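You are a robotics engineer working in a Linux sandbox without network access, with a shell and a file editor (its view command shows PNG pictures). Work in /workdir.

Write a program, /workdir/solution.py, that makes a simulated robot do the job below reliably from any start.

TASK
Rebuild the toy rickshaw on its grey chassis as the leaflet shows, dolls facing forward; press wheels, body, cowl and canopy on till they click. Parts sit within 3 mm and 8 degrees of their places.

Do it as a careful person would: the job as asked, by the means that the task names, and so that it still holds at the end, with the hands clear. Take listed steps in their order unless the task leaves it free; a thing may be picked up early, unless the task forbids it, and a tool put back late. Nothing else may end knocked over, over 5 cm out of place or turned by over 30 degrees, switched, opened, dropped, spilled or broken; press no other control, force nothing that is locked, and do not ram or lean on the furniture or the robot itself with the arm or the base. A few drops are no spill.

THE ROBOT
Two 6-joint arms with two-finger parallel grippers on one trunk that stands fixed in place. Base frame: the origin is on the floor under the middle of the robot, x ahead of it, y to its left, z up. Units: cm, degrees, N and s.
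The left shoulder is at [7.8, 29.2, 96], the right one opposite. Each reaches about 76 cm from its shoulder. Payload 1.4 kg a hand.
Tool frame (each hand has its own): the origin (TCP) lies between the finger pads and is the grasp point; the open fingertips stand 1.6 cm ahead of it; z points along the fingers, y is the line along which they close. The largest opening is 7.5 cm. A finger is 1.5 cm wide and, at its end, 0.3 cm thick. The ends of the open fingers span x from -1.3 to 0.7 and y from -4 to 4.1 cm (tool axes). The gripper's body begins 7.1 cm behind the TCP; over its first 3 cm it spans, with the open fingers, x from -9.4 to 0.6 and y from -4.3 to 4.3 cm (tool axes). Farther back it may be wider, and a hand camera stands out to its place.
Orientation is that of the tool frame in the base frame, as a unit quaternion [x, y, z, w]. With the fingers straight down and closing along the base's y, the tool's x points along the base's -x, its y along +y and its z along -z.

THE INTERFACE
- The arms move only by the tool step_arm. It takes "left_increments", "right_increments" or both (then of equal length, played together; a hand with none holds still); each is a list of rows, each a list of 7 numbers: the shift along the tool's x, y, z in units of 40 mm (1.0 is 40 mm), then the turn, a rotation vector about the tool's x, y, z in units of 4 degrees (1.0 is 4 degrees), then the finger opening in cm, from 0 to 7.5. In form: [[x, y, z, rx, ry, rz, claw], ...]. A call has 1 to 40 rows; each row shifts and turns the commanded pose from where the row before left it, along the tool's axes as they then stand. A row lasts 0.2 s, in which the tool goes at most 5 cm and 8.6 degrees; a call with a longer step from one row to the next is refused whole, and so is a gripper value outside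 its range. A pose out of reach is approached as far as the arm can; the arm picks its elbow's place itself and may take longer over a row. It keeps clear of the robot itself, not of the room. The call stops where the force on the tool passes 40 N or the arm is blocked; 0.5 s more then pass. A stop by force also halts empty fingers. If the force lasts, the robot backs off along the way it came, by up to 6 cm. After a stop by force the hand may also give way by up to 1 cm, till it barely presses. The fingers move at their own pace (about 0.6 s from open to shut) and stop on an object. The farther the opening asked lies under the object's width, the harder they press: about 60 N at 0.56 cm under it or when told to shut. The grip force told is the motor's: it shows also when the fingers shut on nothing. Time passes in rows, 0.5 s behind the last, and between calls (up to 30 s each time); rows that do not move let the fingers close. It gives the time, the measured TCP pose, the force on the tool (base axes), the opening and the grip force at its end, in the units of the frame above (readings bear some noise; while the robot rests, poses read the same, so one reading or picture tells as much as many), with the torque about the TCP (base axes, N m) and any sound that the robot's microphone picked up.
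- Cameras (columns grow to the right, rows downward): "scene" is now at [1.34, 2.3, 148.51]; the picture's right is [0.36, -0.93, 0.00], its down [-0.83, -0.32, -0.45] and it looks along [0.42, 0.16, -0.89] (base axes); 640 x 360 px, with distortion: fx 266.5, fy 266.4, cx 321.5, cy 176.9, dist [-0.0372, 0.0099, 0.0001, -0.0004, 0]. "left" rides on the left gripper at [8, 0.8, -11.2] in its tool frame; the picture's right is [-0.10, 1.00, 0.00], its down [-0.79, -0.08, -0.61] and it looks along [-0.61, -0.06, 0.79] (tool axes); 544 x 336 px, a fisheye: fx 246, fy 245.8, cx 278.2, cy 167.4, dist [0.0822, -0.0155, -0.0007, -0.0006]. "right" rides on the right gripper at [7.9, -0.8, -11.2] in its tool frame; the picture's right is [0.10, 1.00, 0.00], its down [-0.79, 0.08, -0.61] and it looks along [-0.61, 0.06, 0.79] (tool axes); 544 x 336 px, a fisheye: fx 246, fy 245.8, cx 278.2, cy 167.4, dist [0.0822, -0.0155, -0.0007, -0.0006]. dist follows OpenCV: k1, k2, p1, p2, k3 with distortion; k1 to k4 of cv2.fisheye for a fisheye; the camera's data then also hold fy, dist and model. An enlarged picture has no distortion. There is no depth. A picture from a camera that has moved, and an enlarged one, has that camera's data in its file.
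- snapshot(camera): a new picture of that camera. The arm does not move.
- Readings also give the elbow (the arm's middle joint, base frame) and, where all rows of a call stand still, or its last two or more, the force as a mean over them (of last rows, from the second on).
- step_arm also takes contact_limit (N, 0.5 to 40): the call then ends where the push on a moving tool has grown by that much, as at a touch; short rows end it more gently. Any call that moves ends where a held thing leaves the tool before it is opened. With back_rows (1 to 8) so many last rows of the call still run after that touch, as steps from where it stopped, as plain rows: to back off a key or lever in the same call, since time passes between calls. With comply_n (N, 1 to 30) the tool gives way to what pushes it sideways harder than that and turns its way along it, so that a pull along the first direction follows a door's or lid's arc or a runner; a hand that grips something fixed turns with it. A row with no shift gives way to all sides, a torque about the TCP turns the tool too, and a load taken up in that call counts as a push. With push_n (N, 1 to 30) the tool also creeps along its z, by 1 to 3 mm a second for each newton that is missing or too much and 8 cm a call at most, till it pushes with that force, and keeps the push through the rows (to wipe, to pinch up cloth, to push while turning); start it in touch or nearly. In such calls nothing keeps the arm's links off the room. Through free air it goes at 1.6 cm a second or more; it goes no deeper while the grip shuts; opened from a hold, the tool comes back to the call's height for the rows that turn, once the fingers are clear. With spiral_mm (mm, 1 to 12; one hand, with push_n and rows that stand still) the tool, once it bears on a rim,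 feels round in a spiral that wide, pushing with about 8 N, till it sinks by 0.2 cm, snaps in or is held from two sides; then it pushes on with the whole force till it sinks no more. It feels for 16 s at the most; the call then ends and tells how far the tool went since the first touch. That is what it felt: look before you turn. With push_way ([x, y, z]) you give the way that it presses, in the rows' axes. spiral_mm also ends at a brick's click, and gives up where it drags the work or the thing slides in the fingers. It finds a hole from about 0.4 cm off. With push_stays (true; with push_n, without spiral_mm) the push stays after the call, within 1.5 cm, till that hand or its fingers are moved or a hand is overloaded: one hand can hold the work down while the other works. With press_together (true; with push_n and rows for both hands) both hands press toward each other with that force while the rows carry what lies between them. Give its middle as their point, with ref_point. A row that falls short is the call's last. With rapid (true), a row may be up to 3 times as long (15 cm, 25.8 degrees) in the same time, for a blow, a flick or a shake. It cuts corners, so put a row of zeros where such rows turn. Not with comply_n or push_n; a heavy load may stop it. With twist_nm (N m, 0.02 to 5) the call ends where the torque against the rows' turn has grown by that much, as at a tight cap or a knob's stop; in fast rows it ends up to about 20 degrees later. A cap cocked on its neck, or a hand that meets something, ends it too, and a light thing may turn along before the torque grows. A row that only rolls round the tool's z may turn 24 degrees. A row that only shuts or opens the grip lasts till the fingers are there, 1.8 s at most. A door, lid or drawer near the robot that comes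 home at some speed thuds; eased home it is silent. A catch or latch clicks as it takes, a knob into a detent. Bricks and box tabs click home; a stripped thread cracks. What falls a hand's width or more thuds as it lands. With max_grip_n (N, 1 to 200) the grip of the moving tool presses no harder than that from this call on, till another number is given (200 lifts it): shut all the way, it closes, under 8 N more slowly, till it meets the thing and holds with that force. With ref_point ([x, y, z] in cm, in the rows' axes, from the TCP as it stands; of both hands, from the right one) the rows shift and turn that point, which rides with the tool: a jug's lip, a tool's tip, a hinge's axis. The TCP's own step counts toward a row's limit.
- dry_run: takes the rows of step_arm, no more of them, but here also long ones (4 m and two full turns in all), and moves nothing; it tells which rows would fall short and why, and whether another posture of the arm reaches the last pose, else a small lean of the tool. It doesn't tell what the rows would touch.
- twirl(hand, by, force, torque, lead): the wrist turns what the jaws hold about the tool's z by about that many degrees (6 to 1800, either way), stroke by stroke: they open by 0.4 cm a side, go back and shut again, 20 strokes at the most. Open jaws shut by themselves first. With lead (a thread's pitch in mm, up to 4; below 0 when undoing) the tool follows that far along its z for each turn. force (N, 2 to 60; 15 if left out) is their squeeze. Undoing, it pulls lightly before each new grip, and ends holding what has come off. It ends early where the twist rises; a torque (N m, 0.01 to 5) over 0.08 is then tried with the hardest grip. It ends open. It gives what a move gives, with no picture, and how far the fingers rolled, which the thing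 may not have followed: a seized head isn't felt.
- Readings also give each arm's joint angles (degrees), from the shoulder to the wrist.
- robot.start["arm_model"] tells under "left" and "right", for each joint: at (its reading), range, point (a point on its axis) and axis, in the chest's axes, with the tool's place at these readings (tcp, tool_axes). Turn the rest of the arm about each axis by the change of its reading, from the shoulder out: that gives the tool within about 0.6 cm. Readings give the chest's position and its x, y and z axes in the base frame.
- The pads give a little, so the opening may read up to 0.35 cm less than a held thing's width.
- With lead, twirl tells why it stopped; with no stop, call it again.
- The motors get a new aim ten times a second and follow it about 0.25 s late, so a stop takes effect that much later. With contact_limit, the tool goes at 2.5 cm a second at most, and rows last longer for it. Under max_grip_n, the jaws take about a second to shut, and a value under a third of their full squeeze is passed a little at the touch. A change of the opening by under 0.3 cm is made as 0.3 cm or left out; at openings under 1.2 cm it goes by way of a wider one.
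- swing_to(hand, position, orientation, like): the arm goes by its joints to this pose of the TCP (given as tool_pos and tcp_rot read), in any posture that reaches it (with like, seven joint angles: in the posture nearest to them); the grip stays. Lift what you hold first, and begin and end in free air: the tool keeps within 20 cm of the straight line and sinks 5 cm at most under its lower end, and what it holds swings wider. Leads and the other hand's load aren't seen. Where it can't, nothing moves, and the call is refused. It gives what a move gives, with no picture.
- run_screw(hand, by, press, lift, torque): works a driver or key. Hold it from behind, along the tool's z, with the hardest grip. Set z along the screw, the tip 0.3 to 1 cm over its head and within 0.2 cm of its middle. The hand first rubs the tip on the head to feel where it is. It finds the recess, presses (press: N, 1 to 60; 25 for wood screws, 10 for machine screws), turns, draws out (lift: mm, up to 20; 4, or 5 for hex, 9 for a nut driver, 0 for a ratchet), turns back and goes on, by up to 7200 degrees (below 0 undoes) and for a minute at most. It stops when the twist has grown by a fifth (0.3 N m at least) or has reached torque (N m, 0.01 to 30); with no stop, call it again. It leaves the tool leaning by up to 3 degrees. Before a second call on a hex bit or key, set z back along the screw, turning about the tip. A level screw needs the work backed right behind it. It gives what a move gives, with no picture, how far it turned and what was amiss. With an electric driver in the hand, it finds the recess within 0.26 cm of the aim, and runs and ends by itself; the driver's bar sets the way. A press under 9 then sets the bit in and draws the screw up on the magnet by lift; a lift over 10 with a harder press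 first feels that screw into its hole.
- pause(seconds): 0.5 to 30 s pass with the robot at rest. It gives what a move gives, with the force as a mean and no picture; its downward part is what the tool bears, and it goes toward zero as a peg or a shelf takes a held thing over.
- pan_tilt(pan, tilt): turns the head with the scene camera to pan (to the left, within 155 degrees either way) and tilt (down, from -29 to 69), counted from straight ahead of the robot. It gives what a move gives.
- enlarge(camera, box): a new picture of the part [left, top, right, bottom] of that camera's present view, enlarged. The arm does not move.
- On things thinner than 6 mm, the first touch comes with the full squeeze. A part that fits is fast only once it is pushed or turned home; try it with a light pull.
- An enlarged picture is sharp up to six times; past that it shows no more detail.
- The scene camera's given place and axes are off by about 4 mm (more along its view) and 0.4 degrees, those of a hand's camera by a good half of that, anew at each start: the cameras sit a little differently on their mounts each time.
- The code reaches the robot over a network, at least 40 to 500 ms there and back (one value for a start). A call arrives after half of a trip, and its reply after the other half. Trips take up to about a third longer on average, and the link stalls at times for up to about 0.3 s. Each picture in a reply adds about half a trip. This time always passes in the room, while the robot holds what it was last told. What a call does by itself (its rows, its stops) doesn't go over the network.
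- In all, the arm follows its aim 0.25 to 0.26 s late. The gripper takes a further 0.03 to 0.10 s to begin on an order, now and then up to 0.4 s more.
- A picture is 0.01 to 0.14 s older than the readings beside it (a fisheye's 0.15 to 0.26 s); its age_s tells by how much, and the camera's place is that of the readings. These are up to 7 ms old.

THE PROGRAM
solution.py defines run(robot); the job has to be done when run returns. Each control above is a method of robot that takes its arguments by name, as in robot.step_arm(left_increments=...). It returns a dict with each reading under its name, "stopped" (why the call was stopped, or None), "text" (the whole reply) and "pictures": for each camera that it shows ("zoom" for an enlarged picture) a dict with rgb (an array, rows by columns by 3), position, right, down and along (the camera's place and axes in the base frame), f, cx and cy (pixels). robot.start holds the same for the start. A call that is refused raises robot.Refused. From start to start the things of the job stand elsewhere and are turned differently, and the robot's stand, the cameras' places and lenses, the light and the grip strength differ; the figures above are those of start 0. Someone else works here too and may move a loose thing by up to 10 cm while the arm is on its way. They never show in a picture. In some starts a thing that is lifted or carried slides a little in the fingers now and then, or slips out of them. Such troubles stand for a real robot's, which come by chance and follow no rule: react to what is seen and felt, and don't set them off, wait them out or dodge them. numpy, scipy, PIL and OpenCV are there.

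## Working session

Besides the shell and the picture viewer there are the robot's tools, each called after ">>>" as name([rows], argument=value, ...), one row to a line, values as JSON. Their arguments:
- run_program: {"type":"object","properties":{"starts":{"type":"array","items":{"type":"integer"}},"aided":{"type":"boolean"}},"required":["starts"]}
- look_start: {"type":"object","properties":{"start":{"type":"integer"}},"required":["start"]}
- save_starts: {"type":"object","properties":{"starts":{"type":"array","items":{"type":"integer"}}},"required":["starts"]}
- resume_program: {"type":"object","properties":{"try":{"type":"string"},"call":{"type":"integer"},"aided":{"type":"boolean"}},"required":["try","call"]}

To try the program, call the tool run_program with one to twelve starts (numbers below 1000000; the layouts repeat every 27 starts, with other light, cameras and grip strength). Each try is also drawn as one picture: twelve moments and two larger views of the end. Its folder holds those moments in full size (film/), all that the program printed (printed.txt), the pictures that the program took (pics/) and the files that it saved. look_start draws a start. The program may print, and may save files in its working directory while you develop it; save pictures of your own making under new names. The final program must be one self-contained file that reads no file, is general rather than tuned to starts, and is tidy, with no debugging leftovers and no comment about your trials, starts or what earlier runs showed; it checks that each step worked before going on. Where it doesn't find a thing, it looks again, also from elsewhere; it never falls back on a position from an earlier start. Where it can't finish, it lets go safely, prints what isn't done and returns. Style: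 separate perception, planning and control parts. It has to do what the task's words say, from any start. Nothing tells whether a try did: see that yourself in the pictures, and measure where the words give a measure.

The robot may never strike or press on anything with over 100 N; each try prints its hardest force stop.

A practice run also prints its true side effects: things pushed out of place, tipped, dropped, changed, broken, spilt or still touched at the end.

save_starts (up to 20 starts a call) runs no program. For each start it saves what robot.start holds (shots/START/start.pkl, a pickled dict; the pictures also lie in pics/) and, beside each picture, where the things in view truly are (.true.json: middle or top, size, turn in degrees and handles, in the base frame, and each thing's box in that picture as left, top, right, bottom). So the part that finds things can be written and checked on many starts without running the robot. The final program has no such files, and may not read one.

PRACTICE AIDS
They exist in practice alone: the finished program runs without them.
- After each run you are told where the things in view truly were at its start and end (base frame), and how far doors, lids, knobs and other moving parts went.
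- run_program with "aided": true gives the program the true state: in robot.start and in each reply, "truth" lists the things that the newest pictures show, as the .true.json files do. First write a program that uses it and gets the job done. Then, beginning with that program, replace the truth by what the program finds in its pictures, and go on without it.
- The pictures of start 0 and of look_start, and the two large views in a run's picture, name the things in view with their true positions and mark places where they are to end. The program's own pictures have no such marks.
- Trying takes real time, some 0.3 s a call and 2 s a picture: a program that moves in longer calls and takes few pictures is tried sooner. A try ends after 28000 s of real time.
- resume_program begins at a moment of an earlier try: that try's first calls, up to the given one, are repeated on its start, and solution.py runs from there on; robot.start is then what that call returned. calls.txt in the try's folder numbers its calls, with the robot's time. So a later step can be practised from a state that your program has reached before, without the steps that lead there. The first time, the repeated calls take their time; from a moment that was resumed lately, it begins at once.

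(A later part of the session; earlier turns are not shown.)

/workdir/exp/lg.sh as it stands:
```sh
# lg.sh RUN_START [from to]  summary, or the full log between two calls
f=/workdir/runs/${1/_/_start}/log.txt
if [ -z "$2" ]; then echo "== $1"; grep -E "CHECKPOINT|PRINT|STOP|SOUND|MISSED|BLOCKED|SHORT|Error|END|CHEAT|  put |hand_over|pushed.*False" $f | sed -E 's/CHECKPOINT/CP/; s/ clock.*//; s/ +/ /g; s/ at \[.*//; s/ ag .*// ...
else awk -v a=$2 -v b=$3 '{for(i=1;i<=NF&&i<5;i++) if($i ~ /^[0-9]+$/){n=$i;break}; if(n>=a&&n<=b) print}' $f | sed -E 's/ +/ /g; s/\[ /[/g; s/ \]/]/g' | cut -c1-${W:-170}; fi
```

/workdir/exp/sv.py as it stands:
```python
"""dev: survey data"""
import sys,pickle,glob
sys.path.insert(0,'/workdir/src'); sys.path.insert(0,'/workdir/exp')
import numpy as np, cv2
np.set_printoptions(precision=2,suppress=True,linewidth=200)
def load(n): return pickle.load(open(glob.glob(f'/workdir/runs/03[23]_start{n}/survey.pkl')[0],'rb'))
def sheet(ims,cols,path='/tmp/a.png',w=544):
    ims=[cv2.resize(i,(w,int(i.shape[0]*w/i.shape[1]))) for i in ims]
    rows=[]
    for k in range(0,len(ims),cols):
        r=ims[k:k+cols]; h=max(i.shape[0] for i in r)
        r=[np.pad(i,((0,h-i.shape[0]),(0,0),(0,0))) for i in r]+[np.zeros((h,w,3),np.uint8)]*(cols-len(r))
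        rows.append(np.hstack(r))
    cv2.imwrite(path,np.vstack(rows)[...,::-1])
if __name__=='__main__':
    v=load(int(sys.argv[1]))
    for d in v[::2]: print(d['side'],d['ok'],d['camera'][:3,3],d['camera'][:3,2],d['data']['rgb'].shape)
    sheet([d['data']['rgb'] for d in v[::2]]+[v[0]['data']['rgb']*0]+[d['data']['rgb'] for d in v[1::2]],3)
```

```bash
cd /workdir; cat src/vision.py | sed -n 1,290p
```

```text
import functools
import cv2
import numpy as np
from scipy.ndimage import gaussian_filter1d, grey_dilation, maximum_filter1d
from geo import *
from shapes import *


def tones(rgb):
    """Lightness and two colour differences, on a scale that shadows change little."""
    r, g, b = np.moveaxis(np.log(np.asarray(rgb, np.float32) + 40), -1, 0)
    return np.stack([(r + g + b) / 3, (r - g) * 0.9, (b - g) * 0.9], -1)


class Picture:
    """A camera picture with its lens; `pose` is the camera's place as the robot reads it."""

    def __init__(self, data):
        self.rgb = data["rgb"]
        self.pose = pose(data["position"], orthonormal(np.array([data["right"], data["down"], data["along"]]).T))
        self.focal = np.array([data["f"], data.get("fy", data["f"])])
        self.centre = np.array([data["cx"], data["cy"]])
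        self.fisheye = np.asarray(data["dist"]) if data.get("model") == "fisheye" else None
        self.size = np.array(self.rgb.shape[1::-1])
        self.tones, self.blurs = tones(cv2.GaussianBlur(self.rgb.astype(np.float32), (0, 0), 0.6)), {}

    def _bend(self, angle):
        return angle * (1 + sum(k * angle ** (2 * i + 2) for i, k in enumerate(self.fisheye)))

    def pixels(self, points):
        """Pixels of points given in the camera's frame."""
        if self.fisheye is None:
            return points[..., :2] / np.maximum(points[..., 2:], 1e-3) * self.focal + self.centre
        out = np.linalg.norm(points[..., :2], axis=-1, keepdims=True) + 1e-9
        angle = np.minimum(np.arctan2(out, points[..., 2:]), 1.7)
        return points[..., :2] / out * self._bend(angle) * self.focal + self.centre

    def rays(self, pixels):
        """Unit rays, in the camera's frame, through pixels."""
        flat = (np.asarray(pixels, float) - self.centre) / self.focal
        if self.fisheye is None:
            return unit(np.concatenate([flat, np.ones_like(flat[..., :1])], -1))
        bent = np.linalg.norm(flat, axis=-1, keepdims=True) + 1e-9
        angles = np.linspace(0, 1.6, 400)
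        angle = np.interp(bent, self._bend(angles), angles)
        return np.concatenate([flat / bent * np.sin(angle), np.cos(angle)], -1)

    def blurred(self, pixels):
        level = int(round(2 * np.log2(max(pixels, 0.5))))
        if level not in self.blurs:
            self.blurs[level] = cv2.GaussianBlur(self.tones, (0, 0), 2 ** (level / 2))
        return self.blurs[level]

    def inside(self, pixels, margin=2):
        return np.all((pixels > margin) & (pixels < self.size - 1 - margin), -1)

    def sample(self, pixels, image=None):
        pixels = pixels.astype(np.float32)
        return cv2.remap(self.tones if image is None else image, pixels[..., 0], pixels[..., 1], cv2.INTER_LINEAR,
                         borderMode=cv2.BORDER_REPLICATE)


def first_hits(placed, rays):
    """Depth and colour of what each ray from the camera meets; `placed` holds (shape, pose in the camera)."""
    depth, colour = np.full(len(rays), np.inf), np.tile(np.array(COLOURS["table"], float), (len(rays), 1))
    for shape, t in placed:
        hit, solid = shape.cast(inv(t)[:3, 3], rays @ t[:3, :3])
        nearer = hit < depth
        depth[nearer], colour[nearer] = hit[nearer], shape.colours[solid[nearer]]
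    return depth, colour


CLEAR_EDGE = 0.45  # the rating from which an edge counts in full


class Outline:
    """The edges of a shape that a picture should show, and how well the picture shows an edge beside each."""

    def __init__(self, picture, shape, t, others=(), most=420):
        point = apply(t, shape.point)
        ray = unit(point)
        local = ray @ t[:3, :3]
        facing_a, facing_b = -np.sum(shape.face_a * local, 1), -np.sum(shape.face_b * local, 1)
        rim = facing_a * facing_b < 0
        index = np.flatnonzero(rim | (shape.sharp & (facing_a > 0) & (facing_b > 0)))
        across = np.cross(shape.tangent[index], local[index])
        weight = np.linalg.norm(across, axis=1) * shape.length[index] * shape.trust[index]
        across = unit(across)
        across *= np.where(np.sum(across * (shape.face_a + shape.face_b)[index], 1) < 0, -1, 1)[:, None]
        normal = across @ t[:3, :3].T
        point = point[index] + normal * shape.radius[index, None]
        keep = np.flatnonzero(picture.inside(picture.pixels(point), 4) & (point[:, 2] > 1) & (weight > 0.01))
        if len(keep) > 2 * most:
            weight *= len(keep) / (2 * most)
            keep = keep[np.linspace(0, len(keep) - 1, 2 * most).astype(int)]
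        index, point, normal, weight = index[keep], point[keep], normal[keep], weight[keep]
        distance = np.linalg.norm(point, axis=1)
        rays = unit(np.vstack([point + 0.045 * normal, point - 0.045 * normal]))
        depth, colour = first_hits([(shape, t), *others], rays)
        depth = depth.reshape(2, -1) - distance
        contrast = -np.diff(tones(colour).reshape(2, -1, 3), axis=0)[0]
        distinct = np.linalg.norm(contrast, axis=1) > 0.25
        rim = rim[index]
        seen = (depth[0] > np.where(rim, -0.03, -0.25)) & (depth[1] > -0.45) & (depth[1] < 0.45)
        seen &= distinct | ~rim | (depth[0] > 0.15)
        glancing = rim & shape.sharp[index] & (np.maximum(facing_a, facing_b)[index] < 0.25)
        weight *= np.where(distinct, 1.0, 0.3) * np.where(glancing, 0.4, 1.0)
        self.index, self.weight, self.distinct, self.rim = index[seen], weight[seen], distinct[seen], rim[seen]
        self.point, self.normal, self.contrast = point[seen], normal[seen], contrast[seen]
        self.local_point, self.local_normal = apply(inv(t), self.point), self.normal @ t[:3, :3]
        self.slopes = np.hstack([self.local_normal, np.cross(self.local_point, self.local_normal) * [1, 1, shape.alike > 0]])
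        self.picture = picture
        self.pixel = picture.pixels(self.point)
        tangent = unit(picture.pixels(self.point + 0.01 * np.cross(self.normal, unit(self.point))) - self.pixel)
        outward = (picture.pixels(self.point + 0.01 * self.normal) - self.pixel) / 0.01
        outward -= tangent * np.sum(outward * tangent, 1, keepdims=True)
        self.scale = np.linalg.norm(outward, axis=1)
        self.tangent, self.outward = tangent, unit(outward)

    def __len__(self):
        return len(self.index)

    def doubt(self, covariance):
        """By how many cm the outline may be off if the pose has this covariance."""
        return np.sqrt(np.average(np.sum(self.slopes @ covariance * self.slopes, 1), weights=self.weight))

    def search(self, span):
        """Rates each step, up to `span` pixels to both sides of each point, as a place for its edge."""
        self.span = span = int(np.ceil(span)) + 3
        steps = np.arange(-span, span + 1)
        line = self.pixel[:, None] + steps[:, None] * self.outward[:, None]
        width = np.clip(0.07 * np.median(self.scale), 1.0, 3.0)
        strips = [self.picture.sample(line + s * width * self.tangent[:, None]) for s in (-1, 0, 1)]
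        slope = gaussian_filter1d(sum(strips) / 3, 0.9, axis=1, order=1, mode="nearest")
        plain = np.linalg.norm(slope, axis=2)
        signed = np.einsum("nsc,nc->ns", slope, unit(self.contrast))
        doubt = np.interp(np.linalg.norm(self.contrast, axis=1), [0.25, 0.5, 0.9], [1.0, 0.7, 0.25])
        strength = np.maximum(signed, doubt[:, None] * plain)
        askew = np.linalg.norm(strips[2] - strips[0], axis=2) / (2 * width)
        clear = np.maximum(strength - 0.8 * askew - 0.004, 0)
        full = 0.012 + 0.03 * np.sum(self.contrast ** 2, 1, keepdims=True)
        peak = strength >= maximum_filter1d(strength, 3, axis=1)
        self.rating = np.where(peak & self.picture.inside(line, 1), clear / (clear + full), 0)
        self.rating[:, [0, -1]] = 0
        bend = np.minimum(np.roll(strength, 1, 1) + np.roll(strength, -1, 1) - 2 * strength, -1e-9)
        self.place = steps + np.clip((np.roll(strength, 1, 1) - np.roll(strength, -1, 1)) / (2 * bend), -0.5, 0.5)
        return self

    def offsets(self, t):
        """How many pixels outward each edge point lies if the shape stands at `t`."""
        moved = apply(t, self.local_point)
        return np.sum((self.picture.pixels(moved) - self.pixel) * self.outward, 1)

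    def match(self, offsets, slack):
        """For each point, the way in pixels to its likeliest edge, and that edge's merit."""
        gap = self.place - offsets[:, None]
        merit = self.rating ** 2 * np.exp(-0.5 * (gap / slack) ** 2)
        best = merit.argmax(1)[:, None]
        return np.take_along_axis(gap, best, 1)[:, 0], np.take_along_axis(merit, best, 1)[:, 0]

    def likeness(self, poses, slack):
        """For each pose, how well the colours `slack` cm within and beyond the outline differ as they should."""
        chosen = np.flatnonzero(self.distinct)
        chosen = chosen[::1 + len(chosen) // 70]
        points = self.local_point[chosen] + np.multiply.outer((slack, -slack), self.local_normal[chosen])
        pixels = self.picture.pixels(apply(poses.astype(np.float32), points.reshape(-1, 3).astype(np.float32)))
        beyond, within = np.split(self.picture.sample(pixels, self.picture.blurred(0.4 * slack * np.median(self.scale))), 2, 1)
        contrast, weight = self.contrast[chosen], self.weight[chosen]
        found = np.einsum("mnc,nc->mn", beyond - within, unit(contrast).astype(np.float32))
        return found / (np.abs(found) + 0.3 * norm(contrast)) @ weight / (weight.sum() + 1e-9)

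    def agreement(self, t=None):
        """The share of the outline that has an edge right on it."""
        gap = self.place - (0 if t is None else self.offsets(t)[:, None])
        slack = np.maximum(1.2, 0.04 * self.scale)[:, None]
        found = np.max(np.minimum(self.rating / CLEAR_EDGE, 1) * (np.abs(gap) < slack), 1)
        return float(self.weight @ found / (self.weight.sum() + 1e-9))


SCATTER = np.vstack([np.zeros(6), np.random.default_rng(0).normal(size=(1999, 6))])


def scan(outline, shape, guess, covariance, count):
    """Tries ever nearer poses about a guess; gives the one whose colours look most like the picture, and how like."""
    middle = pose(shape.middle)
    root = np.linalg.cholesky(adjoint(inv(middle)) @ covariance @ adjoint(inv(middle)).T + 1e-10 * np.eye(6))
    best = np.zeros((1, 6))
    for slack, width, share in ((0.3, 1.4, 1), (0.2, 0.45, 3), (0.12, 0.15, 5)):
        tries = np.resize(best, (count // share, 6)) + width * SCATTER[:count // share]
        twists = tries @ root.T
        poses = guess @ middle @ pose(twists[:, :3], rot(twists[:, 3:])) @ inv(middle)
        merit = outline.likeness(poses, slack) - 0.004 * np.sum(tries ** 2, 1)
        best = tries[np.argsort(-merit)[:6]]
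    return poses[merit.argmax()], merit.max()


def alignments(outline, covariance):
    """A few small and unlike twists of a shape that bring much of its outline onto edges of the picture."""
    doubt, scale = outline.doubt(covariance), np.median(outline.scale)
    root = np.linalg.cholesky(covariance + 1e-10 * np.eye(6)) * min(1, 0.3 / doubt)
    outline.search(np.clip(3.2 * doubt, 0.15, 1) * scale)
    slopes = (outline.slopes * outline.scale[:, None] @ root).astype(np.float32)
    weight, steps = outline.weight / outline.weight.sum(), outline.rating.shape[1]
    best = np.zeros((1, 6))
    for slack, width, count, kept in ((0.09, 1.3, 2000, 8), (0.06, 0.35, 1000, 8), (0.04, 0.12, 660, 3)):
        reach = max(1, slack * scale)
        bell = -0.5 * (np.arange(-int(2.5 * reach), int(2.5 * reach) + 1) / reach) ** 2
        found = np.exp(grey_dilation(np.log(np.minimum(outline.rating / CLEAR_EDGE, 1) + 1e-9), structure=bell[None]))
        found[:, [0, -1]] = 0
        tries = np.resize(best, (count, 6)) + width * SCATTER[:count]
        offsets = tries.astype(np.float32) @ slopes.T
        places = np.clip((offsets + outline.span + 0.5).astype(np.int32), 0, steps - 1) + steps * np.arange(len(found))
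        merit = found.ravel()[places] @ weight - 0.004 * np.sum(tries ** 2, 1)
        order, chosen = np.argsort(-merit)[:300], []
        while len(order) and len(chosen) < kept:
            chosen.append(order[0])
            order = order[(offsets[order] - offsets[order[0]]) ** 2 @ weight > (0.07 * scale) ** 2]
        best = tries[chosen]
    return best[merit[chosen] > merit.max() - 0.08] @ root.T


class Fit:
    """The pose near `start` that suits both a shape's edges in a picture and a guess with its covariance."""

    def __init__(self, picture, shape, guess, covariance, others, start, slack):
        self.picture, self.shape, self.guess, self.others = picture, shape, guess, others
        self.pose, self.information, self.stiffness = start, np.zeros((6, 6)), np.linalg.inv(covariance)
        for slack in np.geomspace(slack, 0.042, 2 + (slack > 0.13)):
            self._settle(slack)

    def _settle(self, slack):
        outline = Outline(self.picture, self.shape, self.pose, self.others)
        self.extent, self.agreement = outline.weight.sum(), 0.0
        if len(outline) < 6:
            return
        scale = np.median(outline.scale)
        outline.search(max(3.0, 2.5 * slack * scale))
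        slopes = np.column_stack([outline.slopes, outline.rim]) * outline.scale[:, None]
        swelling = 0.0
        for narrowing in (1.0, 0.8, 0.6, 0.5, 0.4):
            reach = max(0.9, narrowing * slack * scale)
            gap, merit = outline.match(outline.offsets(self.pose) + swelling * slopes[:, 6], reach)
            weight = merit * outline.weight / (0.3 + (0.012 * scale) ** 2 + 0.1 * reach ** 2)
            normal, pull = (slopes.T * weight) @ slopes, slopes.T @ (weight * gap)
            firmness = 1 / (0.012 ** 2 + (0.3 / scale) ** 2)
            normal[6, 6] += firmness
            pull[6] -= firmness * swelling
            self.information = normal[:6, :6] - np.outer(normal[6, :6], normal[6, :6]) / normal[6, 6]
            normal[:6, :6] += self.stiffness
            pull[:6] -= self.stiffness @ self.twist
            step = np.linalg.solve(normal, pull)
            self.pose, swelling = self.pose @ twist_pose(step[:6]), swelling + step[6]
        self.agreement = outline.agreement(self.pose)

    @property
    def twist(self):
        return pose_twist(inv(self.guess) @ self.pose)

    @property
    def surprise(self):
        """How many standard deviations the fit lies from the guess."""
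        return float(np.sqrt(self.twist @ self.stiffness @ self.twist))

    @property
    def merit(self):
        return self.agreement - 0.004 * self.surprise ** 2


def best_fit(picture, shape, guess, covariance, others):
    """The best of the fits that begin at the guess, where the colours point, and where nearby edges do."""
    fit = functools.partial(Fit, picture, shape, guess, covariance, others)
    outline = Outline(picture, shape, guess, others, 130)
    doubt = outline.doubt(covariance) if len(outline) > 5 else 0
    slack = np.clip(2 * doubt, 0.1, 0.22)
    fits = [fit(guess, slack)]

    def best():
        return max((each for each in fits if each.extent >= 0.7 * fits[0].extent), key=lambda each: each.merit)

    if fits[0].agreement < 0.9 and doubt > 0.1 and outline.distinct.sum() > 8:
        fits.append(fit(scan(outline, shape, guess, covariance, 2000 if doubt > 0.25 else 600)[0], slack))
    if best().agreement < 0.9 and doubt > 0.03:
        near = best().pose if doubt > 0.3 else guess
        outline = Outline(picture, shape, near, others, 130)
        if len(outline) > 5:
            fits += [fit(near @ twist_pose(twist), 0.1) for twist in alignments(outline, covariance)]
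    return best()
```

```bash
cd /workdir; cat /tmp/c.py; echo; cat /tmp/head.py; echo; cat /tmp/x43.py | head -50; ls runs | tail -30 | tr '\n' ' '; df -h /workdir | tail -1
```

```text
import re,glob,sys
for f in sorted(glob.glob('/workdir/runs/04[24]_start*/log.txt')):
    L=open(f).read().split('\n'); prev=None
    for i,l in enumerate(L):
        if 'CANOPY' in l:
            v=[float(x) for x in re.search(r'\[([^\]]*)\]',l)[1].split()]
            if prev and prev[0][2]>0.55 and v[2]<0.55 and prev[0][2]<1:
                seg=L[prev[1]:i]; g=[j for j,x in enumerate(seg) if 'grip' in x]
                ch=[re.sub(r' +',' ',x[x.index('['):]) for x in seg if 'see' in x and 'chassis' in x]
                print(f.split('/')[-2][-7:],l.split()[1],'from',prev[0][:3],'to',v[:3],'veh',ch[0],re.search(r'han.*?dri',l)[0][3:-3], 'calls',int(l.split()[1])-prev[2])
            prev=(v,i,int(l.split()[1]))
        if 'SOUND' in l and prev and 'snap' in l:
            nx=[x for x in L[i:] if 'SEATS' in x][0]; ch=[re.sub(r' +',' ',x[x.index('['):]) for x in L[i:] if 'see' in x and 'chassis' in x][0]
            F=[x for x in L[i:i+2] if 'F [' in x][0]
            print('      click at',prev[0],'veh',ch,re.search(r'TRUE.*?(han.*?)dri',nx)[1],re.sub(r' +',' ',F[F.index('F ['):])); prev=None

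import sys; sys.path.insert(0,'/workdir/exp')
import harness
from harness import *
def rel():
    T={NAMES.get(t['name']):t for t in NOW['robot'].truth or []}; c=T['chassis']; M=inv(true_pose(c,CHASSIS))
    return ' '.join(f"{n[0]} {apply(M,np.array(T[n]['centre'])).round(1)} y{wrap(T[n]['yaw']-c['yaw'],180):.0f} t{T[n]['tilt']:.0f}" for n in('handlebar','canopy') if n in T)+f" d{wrap(T['driver']['yaw']-c['yaw'],360):.0f} ch {c['centre']} {c['yaw']:.0f} {c['tilt']}"

import sys; sys.path.insert(0,'/workdir/exp')
import harness
from harness import *
UPTO=254
def trial(self, hand, grasp, seat, aim, gain, lean_, top, tag):
    holder, rig, depth = seat.carrier.holder, self.rig, seat.depths[-1]
    axis, free, clicks = seat.pose[:3, 2], hand.force, rig.clicks
    slack = {who: inv(who.tool.read) @ who.aim for who in (hand, holder) if who}
    anchor, home, push = holder.tool.pose, False, 0
    height = (inv(seat.pose) @ hand.tool.pose @ inv(grasp))[2, 3]
    thing=hand.load; last={}
    def look():
        pic=hand.picture(*seat.in_sight(thing)); out=[]
        for th in (seat.carrier,thing):
            doubt=spread(0.25,3,pose(seat.local[:3,3]) if th is not thing else np.eye(4))
            cam=inv(hand.camera.pose)
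            g=last.get(th,cam@th.pose)
            others=[(thing.shape,cam@thing.pose),(hand.tool.shape,cam@hand.tool.pose)] if th is not thing else [(hand.tool.shape,cam@hand.tool.pose)]
            if th is not thing: others.append((holder.tool.shape,g@inv(th.local)))
            f=best_fit(pic,th.shape,g,doubt,others); last[th]=f.pose; out.append(f)
        say('X',tag,N(),'push %.1f'%push,'seen',tw(inv(out[0].pose@seat.local)@out[1].pose),'ag %.2f %.2f'%(out[0].agreement,out[1].agreement),'believed',tw(inv(seat.pose)@thing.pose),'holder off %.1f lag'%norm((holder.aim-holder.tool.read)[:3,3]),tw(inv(anchor)@holder.tool.pose))
    for i in range(40):
        astray = pose_twist(inv(hand.tool.pose) @ seat.above(height, aim, led=False) @ grasp)
        steering = 0.65 * (push < 2 and height > depth - 0.2)
        moves = {hand: hand.steps_to_aim(pose(-axis * (0.3 if push > 8 else 0.2)) @ hand.aim @ twist_pose(steering * astray))}
        bent=pose_twist(inv(holder.tool.read@slack[holder])@holder.aim)
        want=pose_twist(inv(holder.tool.pose)@anchor)+lean_*bent
        moves[holder] = holder.steps_to_aim(holder.aim@twist_pose(want*(gain if push>2.5 else 1)),3)
        stopped = rig.drive(moves)
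        push, (*aside, height) = (hand.force - free) @ axis, (inv(seat.pose) @ hand.tool.pose @ inv(grasp))[:3, 3]
        if height<0.3 and i%2==0: look()
        if rig.clicks>clicks or stopped or push>top: break
    look()
    rig.drive({who: who.steps_to_aim(who.tool.read @ rest) for who, rest in slack.items()})
    push=(hand.force - free) @ axis; look()
    return rig.clicks>clicks
def run(robot):
    old=Worker.push_home; count=[0]
    def push_home(self, hand, grasp, seat, aim, misses):
        if N()<UPTO: return old(self,hand,grasp,seat,aim,misses)
        count[0]+=1
        gain,lean_,top={1:(1,0,9.5),2:(2,0,9.5),3:(2,0.08,9.5)}.get(count[0],(2,0.08,30))
        r=trial(self,hand,grasp,seat,aim,gain,lean_,top,f'{gain}/{lean_}')
        if r: NOW['cap']=N()
        return r
    Worker.push_home=push_home
    harness.main(robot,state='/workdir/runs/042_start7/state_200.pkl',upto=UPTO,cap=480)
035_start7 036_start0 036_start11 036_start12 036_start14 036_start16 036_start6 037_start0 037_start1 037_start2 037_start3 037_start4 037_start6 038_start3 039_start3 040_start3 041_start3 042_start10 042_start11 042_start5 042_start7 042_start8 042_start9 043_start7 044_start27 044_start28 044_start29 044_start30 044_start31 044_start33 /dev/vda        252G   12G   70G  15% /
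```

```bash
cd /workdir; python /tmp/c.py 2>&1 | cut -c1-260 | tail -40; cat src/geo.py | grep -n "^def " 
```

```text
start10 901 from [-0.09, -0.03, 0.74] to [-0.06, -0.06, 0.17] veh [-0. 0.02 0. 0.05 -0.21 0.05]  [-0.3 -0.6  0.2] y1 t10  calls 3
      click at [-0.06, -0.06, 0.17, -0.5, 0.05, -0.52] veh [ 0.12 0.08 -0.04 -0.13 -0.13 -0.04] han [-0.3 -0.5  0.2] y1 t10  F [-1.34 -0.33 16.14]
start11 748 from [-0.04, -0.01, 0.75] to [0.01, -0.13, 0.18] veh [-0. -0. -0. -0. -0. -0.]  y-1  calls 3
      click at [0.01, -0.13, 0.18, -0.61, -0.28, 0.05] veh [-0.13 -0.12 0.02 -0.14 -0.11 -0.2 ] han y-1  F [ 2.5 1.61 18.87]
_start5 824 from [-0.13, -0.08, 0.69] to [-0.03, -0.01, 0.15] veh [ 0.06 0. 0.03 0.02 -0.61 0.1 ]  y1  calls 6
      click at [-0.03, -0.01, 0.15, -0.01, -0.24, 0.19] veh [-0.1 0.05 0.06 0.02 0.11 0.18] han y1  F [ 2.42 -1.49 22.48]
_start7 800 from [-0.11, 0.11, 0.86] to [0.01, -0.1, 0.41] veh [-0.14 0.01 -0.01 -0.01 0.35 -0.08]  y0  calls 7
_start7 842 from [-0.18, -0.05, 0.62] to [-0.05, 0.01, 0.1] veh [-0.02 -0.02 -0.01 0.01 0.21 -0.2 ]  y0  calls 7
      click at [-0.05, 0.01, 0.1, -1.15, -1.22, -0.63] veh [ 0.06 -0.09 -0.07 -0.23 -0.07 -0.76] han y0  F [ 2.62 0.66 22.65]
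_start8 727 from [-0.02, 0.01, 0.89] to [0.03, -0.13, 0.35] veh [ 0.01 0.04 -0. 0.06 -0.17 -0.03]  y0  calls 7
_start8 769 from [-0.09, -0.06, 0.83] to [0.01, 0.0, 0.44] veh [ 0. 0. -0.01 0.02 0.26 0.16]  y0  calls 7
_start8 826 from [-0.11, 0.11, 0.65] to [-0.1, 0.02, 0.23] veh [-0.01 0. -0.01 0.01 0.13 -0.04]  y-1  calls 7
      click at [-0.1, 0.02, 0.23, 0.99, -0.76, 0.29] veh [ 0.09 0.03 0.02 0.09 -0.07 0.79] han [-0.2  0.   0.1] y0  F [ 3.53 -0.11 20.73]
_start9 849 from [0.0, 0.1, 0.61] to [-0.06, -0.06, 0.35] veh [-0. -0. -0. 0. 0. -0.]  y-3  calls 6
      click at [-0.03, -0.23, 0.19, -0.79, -0.51, -0.22] veh [-0.08 -0.07 0.01 0.02 -0.02 0.04] han y-3  F [ 1.08 2.1 20.89]
start27 736 from [-0.16, 0.1, 0.73] to [0.07, -0.12, 0.19] veh [ 0. 0. 0. 0. -0. 0.]  [-0.6 -0.   0.4] y-2 t36  calls 7
      click at [0.07, -0.12, 0.19, -0.78, -0.37, 0.3] veh [-0.19 -0.19 0.03 -0.2 -0.28 -0.59] han [-0.6  0.   0.4] y-3 t31  F [ 4.33 2.91 17.94]
start28 738 from [-0.24, -0.04, 0.77] to [-0.36, -0.24, 0.26] veh [ 0.03 0. 0.02 -0.04 -0.05 -0.11]  y0  calls 7
start28 794 from [-0.26, -0.01, 0.72] to [-0.14, -0.14, 0.34] veh [ 0. 0.04 0. 0.03 -0.38 -0.02]  y0  calls 5
      click at [-0.09, 0.04, 0.15, -0.29, -0.41, 0.74] veh [-0.05 0.11 0.05 -0.07 -0.06 0.95] han y0  F [ 0.49 -1.12 19.59]
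start29 826 from [-0.21, 0.01, 0.78] to [-0.03, 0.11, 0.21] veh [-0. -0. -0. -0. 0. -0.]  [ 0.1 -0.2  0.2] y-12 t18  calls 3
start29 1289 from [-0.22, 0.05, 0.73] to [-0.23, 0.09, 0.2] veh [ 0. 0. 0. 0. 0. -0.]  y0  calls 7
      click at [-0.23, 0.09, 0.2, -0.11, -0.11, 0.53] veh [-0.03 -0.01 0.04 0.03 -0.09 -0.27] han y14  F [-2.3 0.27 22.71]
start31 742 from [-0.14, 0.04, 0.67] to [-0.16, -0.02, 0.4] veh [-0. -0. 0. -0. 0. -0.]  y0  calls 7
      click at [-0.07, 0.15, 0.21, 0.1, -0.5, 0.51] veh [-0.27 0.2 0.09 -0.11 0.18 0.94] han y11  F [ 2.69 -0.31 19.79]
start33 760 from [-0.12, -0.01, 0.64] to [-0.15, 0.05, 0.38] veh [ 0. -0. 0. 0. -0. -0.]  y0  calls 7
      click at [-0.07, -0.17, 0.22, -0.04, -0.48, -0.08] veh [-0.07 -0.06 0.01 0.08 -0.06 -0.2 ] han y0  F [ 1.33 -1.54 16.39]
8:def norm(v):
12:def unit(v):
17:def direction(axis):
21:def skew(v):
25:def rot(vector):
33:def rotvec(matrix):
37:def pose(position=(0, 0, 0), axes=np.eye(3)):
43:def shift(x=0.0, y=0.0, z=0.0):
47:def turn(axis, degrees):
51:def inv(t):
55:def apply(t, points):
60:def angle_to(a, b):
65:def angle_between(a, b):
70:def apart(a, b):
75:def blend(a, b, s):
79:def frame_along(z, y):
86:def heading(v):
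90:def wrap(degrees, period=360.0):
94:def orthonormal(matrix):
99:def adjoint(t):
106:def twist_pose(twist):
110:def pose_twist(t):
114:def spread(cm, degrees, at=None):
```

```bash
cd /workdir; W=150 bash exp/lg.sh 044_30 436 500 | grep -v "^ *trace\|proof" | tail -48; cat /tmp/c2.py
```

```text
 452 [0.22 0.53 -0.33 1.36 -0.28 0.06] F [-1.85 -6.39 20.93]
 453 [0.28 0.55 -0.38 1.35 -0.38 0.] F [-3.29 -6.53 23.14]
 454 [0.28 0.58 -0.39 1.45 -0.47 0.21] F [-1.4 -5.81 25.24]
 455 [0.29 0.62 -0.44 1.5 -0.43 0.11] F [-2.2 -5.75 25.04]
 456 [0.26 0.57 -0.64 1.48 -0.54 0.07] F [-0.79 -5.32 25.44]
 457 [0.22 0.53 -0.79 1.11 -0.25 0.03] F [-1.9 -5.31 25.95]
 458 [0.05 0.36 -1.05 0.76 -0.08 -0.03] F [-1.49 -4.28 26.76]
 459 [0.04 0.35 -1.12 0.74 -0.23 0.03] F [-1.85 -6.17 28.94]
 460 [-0.08 0.46 -1.18 1.03 0.11 0.26] F [-2.19 -5.94 33.24]
 461 [0.33 1.07 -0.47 2.56 -0.7 0.52] F [-0.79 -6.35 26.03]
 462 [0.42 1.26 -0.25 2.72 -0.6 0.82] F [-1.19 -4.4 13.95]
 pushed 462 False
 see 464 l chassis MISSED ag 0.34 0.51 0.51 ext 25 sur 3.2 [0. -0. -0. 0. -0. -0.]
 see 464 l body ag 0.91 ext 35 sur 0.5 [-0. 0.01 -0.01 -0.4 0.04 -0.07]
 see 465 r chassis MISSED ag 0.13 0.37 0.27 ext 28 sur 0.6 [0. -0. -0. -0. 0. -0.]
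 see 465 r body ag 0.82 0.81 0.81 ext 24 sur 1.3 [-0.02 -0.09 -0.05 -0.24 0.13 0.]
 see 467 l chassis MISSED ag 0.10 0.33 0.36 ext 29 sur 0.1 [0. 0. 0. -0. 0. 0.]
 see 467 l body ag 0.91 ext 37 sur 0.2 [-0. 0. -0. -0.01 -0.01 -0.01]
 see 468 r chassis MISSED ag 0.14 0.22 0.20 ext 31 sur 1.3 [-0. -0. -0. -0. 0. 0.]
 see 468 r body ag 0.80 0.81 0.81 ext 26 sur 0.7 [-0.01 -0.02 -0.02 -0.04 0.02 0.03]
 see 472 l chassis MISSED ag 0.32 0.37 0.38 ext 25 sur 4.3 [0. -0. -0. 0. 0. 0.]
 see 472 l body ag 0.91 ext 35 sur 0.1 [-0. 0. -0. 0.01 -0.01 -0.01]
 see 473 r chassis MISSED ag 0.22 0.26 0.44 ext 24 sur 2.0 [0. 0. 0. 0. 0. -0.]
 see 473 r body ag 0.83 0.83 0.82 ext 24 sur 1.3 [-0.03 0.03 0.04 -0. 0.04 0.02]
 see 478 l chassis MISSED ag 0.17 0.35 0.36 ext 27 sur 1.3 [0. 0. -0. 0. 0. 0.]
 see 478 l body ag 0.92 ext 35 sur 0.1 [-0. -0. -0. -0.01 -0. -0.]
 see 479 r chassis MISSED ag 0.20 0.27 0.40 ext 24 sur 1.4 [-0. 0. 0. -0. 0. -0.]
 see 479 r body ag 0.80 0.83 0.83 ext 25 sur 1.0 [0. 0.03 -0.02 -0.02 0.01 -0.01]
 push 481 body off [-0.02 -0.02 0.9 0.05 -0.09 0.13]
 482 [-0.03 -0.02 0.82 -0.05 0.06 0.07] F [-0.72 0.95 0.51]
 483 [-0.02 -0.02 0.61 -0.05 0.02 0.17] F [-0.33 0.36 1.51]
 484 [-0.02 0. 0.33 -0.04 0.17 0.1] F [-0.3 -0.57 1.99]
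 485 [0.02 -0.03 0.28 0.05 -0.05 0.03] F [-0.35 0.77 1.51]
 486 [0.11 0.01 0.01 0.03 -0.16 -0.18] F [-0.01 -0.13 2.4]
 487 [0.17 0.14 -0.03 0.38 -0.3 -0.21] F [-1.01 -0.16 5.2]
 488 [0.06 0.23 -0.07 0.56 0.07 0.09] F [-1.97 -0.91 7.4]
 489 [0.07 0.24 -0.1 0.56 0.08 0.07] F [-0.68 -1.7 9.88]
 490 [0.07 0.26 -0.13 0.77 -0.05 0.02] F [-0.78 -2.33 13.18]
 491 [0.06 0.26 -0.22 0.77 -0.05 0.02] F [-1.3 -2.96 14.87]
 492 [0.11 0.26 -0.27 0.76 -0.16 -0.1] F [-2.15 -5.77 17.05]
 493 [0.25 0.5 -0.36 1.01 -0.15 0.13] F [-2.35 -5.37 21.35]
 494 [0.26 0.54 -0.38 1.36 -0.39 0.09] F [-2.11 -3.69 22.37]
 495 [0.24 0.6 -0.45 1.61 -0.45 0.26] F [-1.8 -4.79 24.36]
 496 [0.26 0.62 -0.49 1.61 -0.45 0.24] F [-1.79 -5.33 26.45]
 497 [0.26 0.56 -0.57 1.45 -0.51 0.01] F [-1.8 -6.47 28.24]
 498 [0.15 0.52 -0.81 1.15 -0.27 0.1] F [-1.61 -5.48 27.55]
 499 [0.03 0.43 -0.96 1.12 -0.16 0.2] F [-0.57 -4.36 28.05]
 500 [-0.02 0.37 -1.14 0.78 0.13 0.18] F [-3.05 -4.1 30.87]
import re,glob,sys
for f in sorted(glob.glob('/workdir/runs/04[24]_start*/log.txt')):
    L=open(f).read().split('\n'); out=[]; cur=None
    for i,l in enumerate(L):
        m=re.match(r'\s+push \d+ (\w+)',l)
        if m: cur=m[1]
        m=re.match(r'\s+take \d+ (body|cowl).* z \[([^\]]*)\]',l)
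        if m: z=m[2].split()
        if 'SOUND' in l and 'snap' in l:
            v=[float(x) for x in re.findall(r'-?\d+\.\d*',L[i-1])]; w=[float(x) for x in re.findall(r'-?\d+\.\d*',L[i+1])]
            out.append('%.0f'%w[8] if cur=='wheel' else f"| {cur[:1]} {'z'+z[0]+','+z[1] if cur!='None' else ''} xy {v[0]:.2f},{v[1]:.2f}>{w[0]:.2f},{w[1]:.2f} F {v[6]:.0f},{v[7]:.0f},{w[8]:.0f}")
    print(f.split('/')[-2][-2:],*out)
```

```bash
cd /workdir; L=330 W=60 bash exp/lg.sh 044_29 | tail -14; sed -n 60,183p src/shapes.py
```

```text
CP mount_the_bench call 565
CP mount_the_handlebar call 609 | see 627 l bench MISSED | BLOCKED 639 right [-0.25 0.09 -0.13 -0.26 -0.4 -0.04] [-2.1
CP mount_the_driver call 662 | put 683 driver left w 1.76
CP mount_the_passenger call 736
CP mount_the_canopy call 789 | see 825 l chassis MISSED | verify 829 handlebar MISSED 0.00/0 0.17/5 0.00/0 0.41/5 |!! 831  the handlebar does not sit right
CP mount_the_handlebar call 831 | verify 836 handlebar MISSED 0.26/8 0.12/8 0.59/8 0.55/8 |!! 836 Looking at the vehicle: the handlebar does not sit ri | see 860 r block MISSED | put 921 canopy left w 5.7 |!! 934  the handlebar is not found
CP mount_the_handlebar call 934 |!! 1003  the handlebar is not found
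CP mount_the_handlebar call 1003 |!! 1063  the handlebar is not found
CP mount_the_handlebar call 1063 |!! 1126  the handlebar is not found
CP mount_the_handlebar call 1126 |!! 1212  the handlebar is not found
CP mount_the_handlebar call 1212 |!! 1216 Looking at the vehicle: the handlebar does not sit r
CP mount_the_canopy call 1254 | see 1292 l chassis MISSED | SOUND 1304 snap |!! 1308  the handlebar does not sit right
CP mount_the_suitcase call 1308 |!! 1342  the handlebar does not sit right |!! 1344 Not done: mount the handlebar |END 1344 2058.9 711

        self.solids, self.pinches, self.alike, self.round = solids, pinches, alike, round_
        self.lines, self.prints = lines, prints
        self.hulls = [ConvexHull(solid.points) for solid in solids]
        planes, starts, rows = [], [], []
        for index, (solid, hull) in enumerate(zip(solids, self.hulls)):
            faces = hull.equations
            if solid.radius > 0.05:
                bevels = (faces[:, None] + faces[hull.neighbors]).reshape(-1, 4)
                faces = np.vstack([faces, bevels / norm(bevels[:, :3])[:, None]])
            faces = faces[np.unique(faces.round(4), axis=0, return_index=True)[1]]
            starts.append(sum(map(len, planes)))
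            planes.append(faces - [0, 0, 0, solid.radius])
            if solid.trust > 0:
                rows += [(*row, index) for row in self._edge_points(hull, spacing)]
        self.planes, self.starts = np.vstack(planes).astype(np.float32), np.array(starts)
        rows = np.array(rows).reshape(-1, 14)
        self.point, self.tangent, self.face_a, self.face_b = (rows[:, i:i + 3] for i in (0, 3, 6, 9))
        self.length, self.owner = rows[:, 12], rows[:, 13].astype(int)
        self.radius = np.array([s.radius for s in solids])[self.owner]
        self.trust = np.array([s.trust for s in solids])[self.owner]
        self.sharp = (np.sum(self.face_a * self.face_b, 1) < 0.65) & (self.radius < 0.04)
        self.colours = np.array([COLOURS[s.colour] for s in solids], float)
        self.unseen = np.array([s.colour == "floor" for s in solids])
        for out, along in ((self.face_a, self.face_b), (self.face_b, self.face_a)):
            beyond = self._heights(self.point + 0.06 * out - 0.03 * along)
            same = np.all(self.colours[:, None] == self.colours[self.owner], 2)
            self.sharp &= ~np.any((beyond < 0) & same, 0)
        corners = np.vstack([s.points + s.radius * way for s in solids for way in (*np.eye(3), *-np.eye(3))])
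        self.corners = corners[ConvexHull(corners).vertices]
        self.low, self.high = corners.min(0), corners.max(0)
        self.middle, self.reach = (self.low + self.high) / 2, norm(self.high - self.low) / 2

    @staticmethod
    def _edge_points(hull, spacing):
        for face, neighbours in enumerate(hull.neighbors):
            for corner, other in enumerate(neighbours):
                a, b = hull.equations[face, :3], hull.equations[other, :3]
                if other < face or a @ b > 0.9999:
                    continue
                start, end = hull.points[np.delete(hull.simplices[face], corner)]
                length = norm(end - start)
                count = max(1, int(round(length / spacing)))
                for s in (np.arange(count) + 0.5) / count:
                    yield (*(start + s * (end - start)), *((end - start) / length), *a, *b, length / count)

    def joined(self, other, t):
        return Shape([*self.solids, *(solid.moved(t) for solid in other.solids)], self.pinches)

    def nearest_alike(self, t, other):
        """Of the poses in which the shape looks as it does in `t`, the one that is nearest to another."""
        poses = t @ turn("z", np.arange(0, 360, 360 / (self.alike or 360)))
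        return poses[angle_between(poses, other).argmin()]

    def turn_between(self, t, other):
        """By how many degrees two poses differ, but for turns that change little to be seen."""
        return angle_to(t[:3, 2], other[:3, 2]) if self.round else angle_between(self.nearest_alike(t, other), other)

    def cast(self, origin, rays):
        """Distance along each unit ray to the first solid that it meets (inf if none), and that solid."""
        depth, solid = np.full(len(rays), np.inf), np.zeros(len(rays), int)
        to_middle = self.middle - origin
        along = rays @ to_middle
        near = np.flatnonzero(to_middle @ to_middle - along ** 2 < self.reach ** 2)
        if len(near):
            height = (self.planes[:, :3] @ origin + self.planes[:, 3]).astype(np.float32)[:, None]
            slope = self.planes[:, :3] @ rays[near].T.astype(np.float32)
            slope[slope == 0] = 1e-9
            crossing = -height / slope
            enter = np.maximum.reduceat(np.where(slope < 0, crossing, 0), self.starts)
            leave = np.minimum.reduceat(np.where(slope > 0, crossing, np.inf), self.starts)
            enter[(enter >= leave) | (enter <= 0) | self.unseen[:, None]] = np.inf
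            solid[near] = enter.argmin(0)
            depth[near] = enter.min(0)
        return depth, solid

    def _heights(self, points):
        return np.maximum.reduceat(self.planes[:, :3] @ points.T.astype(np.float32) + self.planes[:, 3:], self.starts)

    def gap(self, t, spheres, most=2.0):
        """For each set of spheres (x, y, z, radius), at least how far it is from the shape at pose `t`."""
        points, radii = (spheres[..., :3] - t[:3, 3]) @ t[:3, :3], spheres[..., 3]
        gaps = norm(np.maximum(np.abs(points - self.middle) - (self.high - self.middle), 0)) - radii
        near = gaps < most
        if near.any():
            exact = self._heights(points[near]).min(0) - radii[near]
            gaps[near] = np.where(gaps[near] > -radii[near], np.maximum(gaps[near], exact), exact)
        return np.minimum(gaps.min(-1), most)

    def skin(self):
        """Some points of the surface, as spheres."""
        points = np.vstack([self.point[::1 + len(self.point) // 110], self.corners[::1 + len(self.corners) // 40]])
        return np.column_stack([points, np.zeros(len(points))])

    def main_colours(self):
        """The colours that cover much of it, the chief one first."""
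        colours, kinds = np.unique(self.colours, axis=0, return_inverse=True)
        areas = np.bincount(kinds.ravel(), [hull.area for hull in self.hulls])
        return np.array([colours[n] for n in np.argsort(-areas) if areas[n] > 0.2 * areas.max() and colours[n].min() < 150])

    def balance(self):
        """The centre of its weight."""
        return np.average([s.points.mean(0) for s in self.solids], 0, [hull.volume for hull in self.hulls])

    def steadiness(self, down):
        """By how many degrees it can be tipped, lying with this direction down, before it falls."""
        points = (self.corners - self.balance) @ frame_along(down, (0.1, 1, 0.2))
        height = points[:, 2].max()
        feet = points[points[:, 2] > height - 0.04, :2]
        return np.degrees(np.arctan2(-ConvexHull(feet, qhull_options="QJ").equations[:, 2].max(), height)) if len(feet) > 2 else 0.0

    def rests(self):
        """The poses in which it can lie over the origin on the plane z = 0, each with its steadiness."""
        downs = [-UP, UP, (1, 0, 0), (-1, 0, 0)] if self.round else [-UP, *ConvexHull(self.corners).equations[:, :3]]
        found = []
        for steadiness, down in sorted(((self.steadiness(down), down) for down in map(unit, downs)), key=lambda e: -e[0]):
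            lying = self.round and down[2] == 0
            if (steadiness > 2.5 or lying) and all(angle_to(down, -t[2, :3]) > 12 for t, _ in found):
                t = pose(axes=frame_along(-down, (0, 1, 0) if abs(down[1]) < 0.8 else UP).T)
                found.append((shift(*-apply(t, self.middle)[:2], (self.corners @ down).max()) @ t, max(steadiness, 8 * lying)))
        return found
```

```bash
cd /workdir; W=150 bash exp/lg.sh 044_30 425 451 | grep -v "^ *trace\|proof\| see " | tail -24; python /tmp/c2.py; python exp/m.py 4 400 044_30:464 044_30:465 044_30:430 044_30:431 >/dev/null 2>&1; ls runs/044_start30 | head -30 | tr '\n' ' '; cat exp/m.py | head -30
```

```text
 push 441 body off [-0.01 0.01 0.9 0.04 -0.07 -0.16]
 442 [-0.06 -0.05 0.68 -0.07 -0.07 0.21] F [-0.21 -0.57 0.49]
 443 [-0. -0.01 0.49 -0.17 -0.03 0.12] F [0.04 0.2 -0.3]
 444 [-0.01 -0.02 0.36 -0.17 -0.03 0.15] F [0.74 0.16 -0.2]
 445 [-0.02 0.02 0.2 -0.16 0.08 0.25] F [-0.29 -0.97 0.59]
 446 [-0.09 0.12 0.14 0.22 0.25 0.03] F [-0.49 -1.58 3.88]
 447 [-0.09 0.15 0.08 0.32 0.24 0.06] F [-0.36 -2.04 6.48]
 448 [-0.08 0.15 0.04 0.45 0.49 0.02] F [-0.1 -2.31 8.07]
 449 [-0.07 0.18 -0.05 0.7 0.32 -0.] F [-0.62 -3.6 14.46]
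 450 [-0.04 0.17 -0.12 0.59 0.33 -0.03] F [-0.59 -4.55 16.95]
 SOUND 451 snap, pop
 451 [0.22 0.45 -0.26 1.25 -0.38 0.] F [-0.86 -4.92 18.35]
10 16 28 15 16 | b z0.,0. xy -0.05,0.00>0.02,0.15 F 2,1,21 | c z0.,0. xy -0.27,0.14>-0.18,0.05 F 1,-1,21 | N  xy -0.07,0.06>-0.12,0.07 F -1,1,16
11 22 12 17 16 | b z0.,0. xy 0.10,-0.02>0.08,-0.02 F 0,0,20 | c z0.,0. xy 0.21,-0.03>0.10,0.06 F 1,2,17 | N  xy -0.25,0.09>-0.18,0.10 F 2,0,19
t5 13 18 19 15 | b z0.,0.45 xy -0.16,0.14>-0.06,0.11 F 1,-4,21 | c z0.,0.59 xy 0.01,0.28>-0.11,0.17 F 1,-1,17 | N  xy -0.10,0.02>-0.06,-0.03 F 1,-3,22
t7 11 15 14 16 | b z-0.16,0. xy -0.09,0.10>-0.07,0.07 F 4,0,15 | c z-0.16,0. xy -0.17,-0.05>-0.14,-0.05 F 1,-2,17 | N  xy -0.09,-0.08>-0.11,-0.05 F 3,1,23
t8 18 23 15 20 | b z-0.45,0. xy -0.15,0.05>0.01,0.08 F 2,2,18 | c z0.45,0. xy 0.24,0.01>0.20,0.03 F -6,-0,16 | N  xy -0.14,0.09>-0.17,0.11 F 3,0,21
t9 16 15 16 18 | b z-0.31,0. xy -0.01,-0.03>0.00,-0.01 F 3,-2,19 | c z-0.31,0. xy -0.05,0.05>-0.08,0.14 F 3,1,19 | N  xy -0.03,0.00>-0.02,0.06 F 1,1,21
27 22 19 16 22 | b z-0.16,0. xy 0.03,-0.04>0.04,-0.05 F 0,-0,16 | c z0.31,0. xy 0.16,0.08>0.21,-0.00 F -3,-1,19 | N  xy -0.40,-0.06>-0.32,-0.08 F 4,2,18
28 20 20 20 18 | b z0.,0.31 xy -0.15,0.10>-0.11,0.07 F -1,-2,20 | c z0.,0.45 xy 0.04,0.09>0.07,0.10 F 3,-4,18 | N  xy -0.06,-0.02>-0.03,-0.03 F 1,-0,20
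29 21 18 19 16 | b z-0.59,0. xy -0.29,-0.04>-0.26,-0.06 F 4,-2,28 | c z0.31,0. xy 0.01,-0.01>0.05,-0.03 F -0,-0,22 | N  xy 0.30,-0.04>0.25,-0.08 F -2,-0,23
30 16 19 21 18 | b z0.,0.59 xy -0.04,0.17>0.22,0.45 F -1,-5,18
31 17 20 19 17 | b z-0.16,0. xy 0.06,0.02>0.06,0.04 F 0,-0,20 | c z0.,0.31 xy 0.01,0.03>0.00,-0.01 F 2,-1,21 | N  xy -0.64,0.11>-0.57,0.11 F 4,-1,20
33 18 16 14 18 | b z0.,0. xy 0.14,0.02>0.11,-0.03 F -0,-1,19 | c z-0.16,0. xy -0.02,0.09>0.01,0.08 F -0,-3,19 | N  xy -0.04,-0.10>-0.02,-0.08 F 2,-1,16
calls.txt film film.png log.txt looks.pkl pics printed.txt raw.pkl solution.py state_0.pkl state_1044.pkl state_1137.pkl state_136.pkl state_147.pkl state_246.pkl state_317.pkl state_368.pkl state_409.pkl state_764.pkl state_769.pkl state_82.pkl state_855.pkl state_950.pkl views.pkl import sys,glob; sys.path.insert(0,'/workdir/exp')
from sv import *
import harness
def pic(run,n):
    run=run.replace('_','_start'); R=harness.raws(f'/workdir/runs/{run}'); order=[k for k in sorted(R) if R[k][0] in('enlarge','snapshot')]
    files=[f for f in sorted(glob.glob(f'/workdir/runs/{run}/pics/*.png'),key=lambda f:int(f.split('/')[-1].split('_')[0])) if not f.split('/')[-1].startswith('000')]
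    files=files[len(files)-len(order):]
    return files[order.index(n)]
if __name__=='__main__':
    ims=[]
    for a in sys.argv[3:]:
        r,n=a.split(':'); im=cv2.imread(pic(r,int(n)))[...,::-1].copy(); w=int(sys.argv[2]); im=cv2.resize(im,(w,w*im.shape[0]//im.shape[1]),interpolation=cv2.INTER_AREA); cv2.putText(im,a,(3,18),0,.6,(255,0,0),2); ims.append(im)
    sheet(ims,int(sys.argv[1]),w=int(sys.argv[2]))
```

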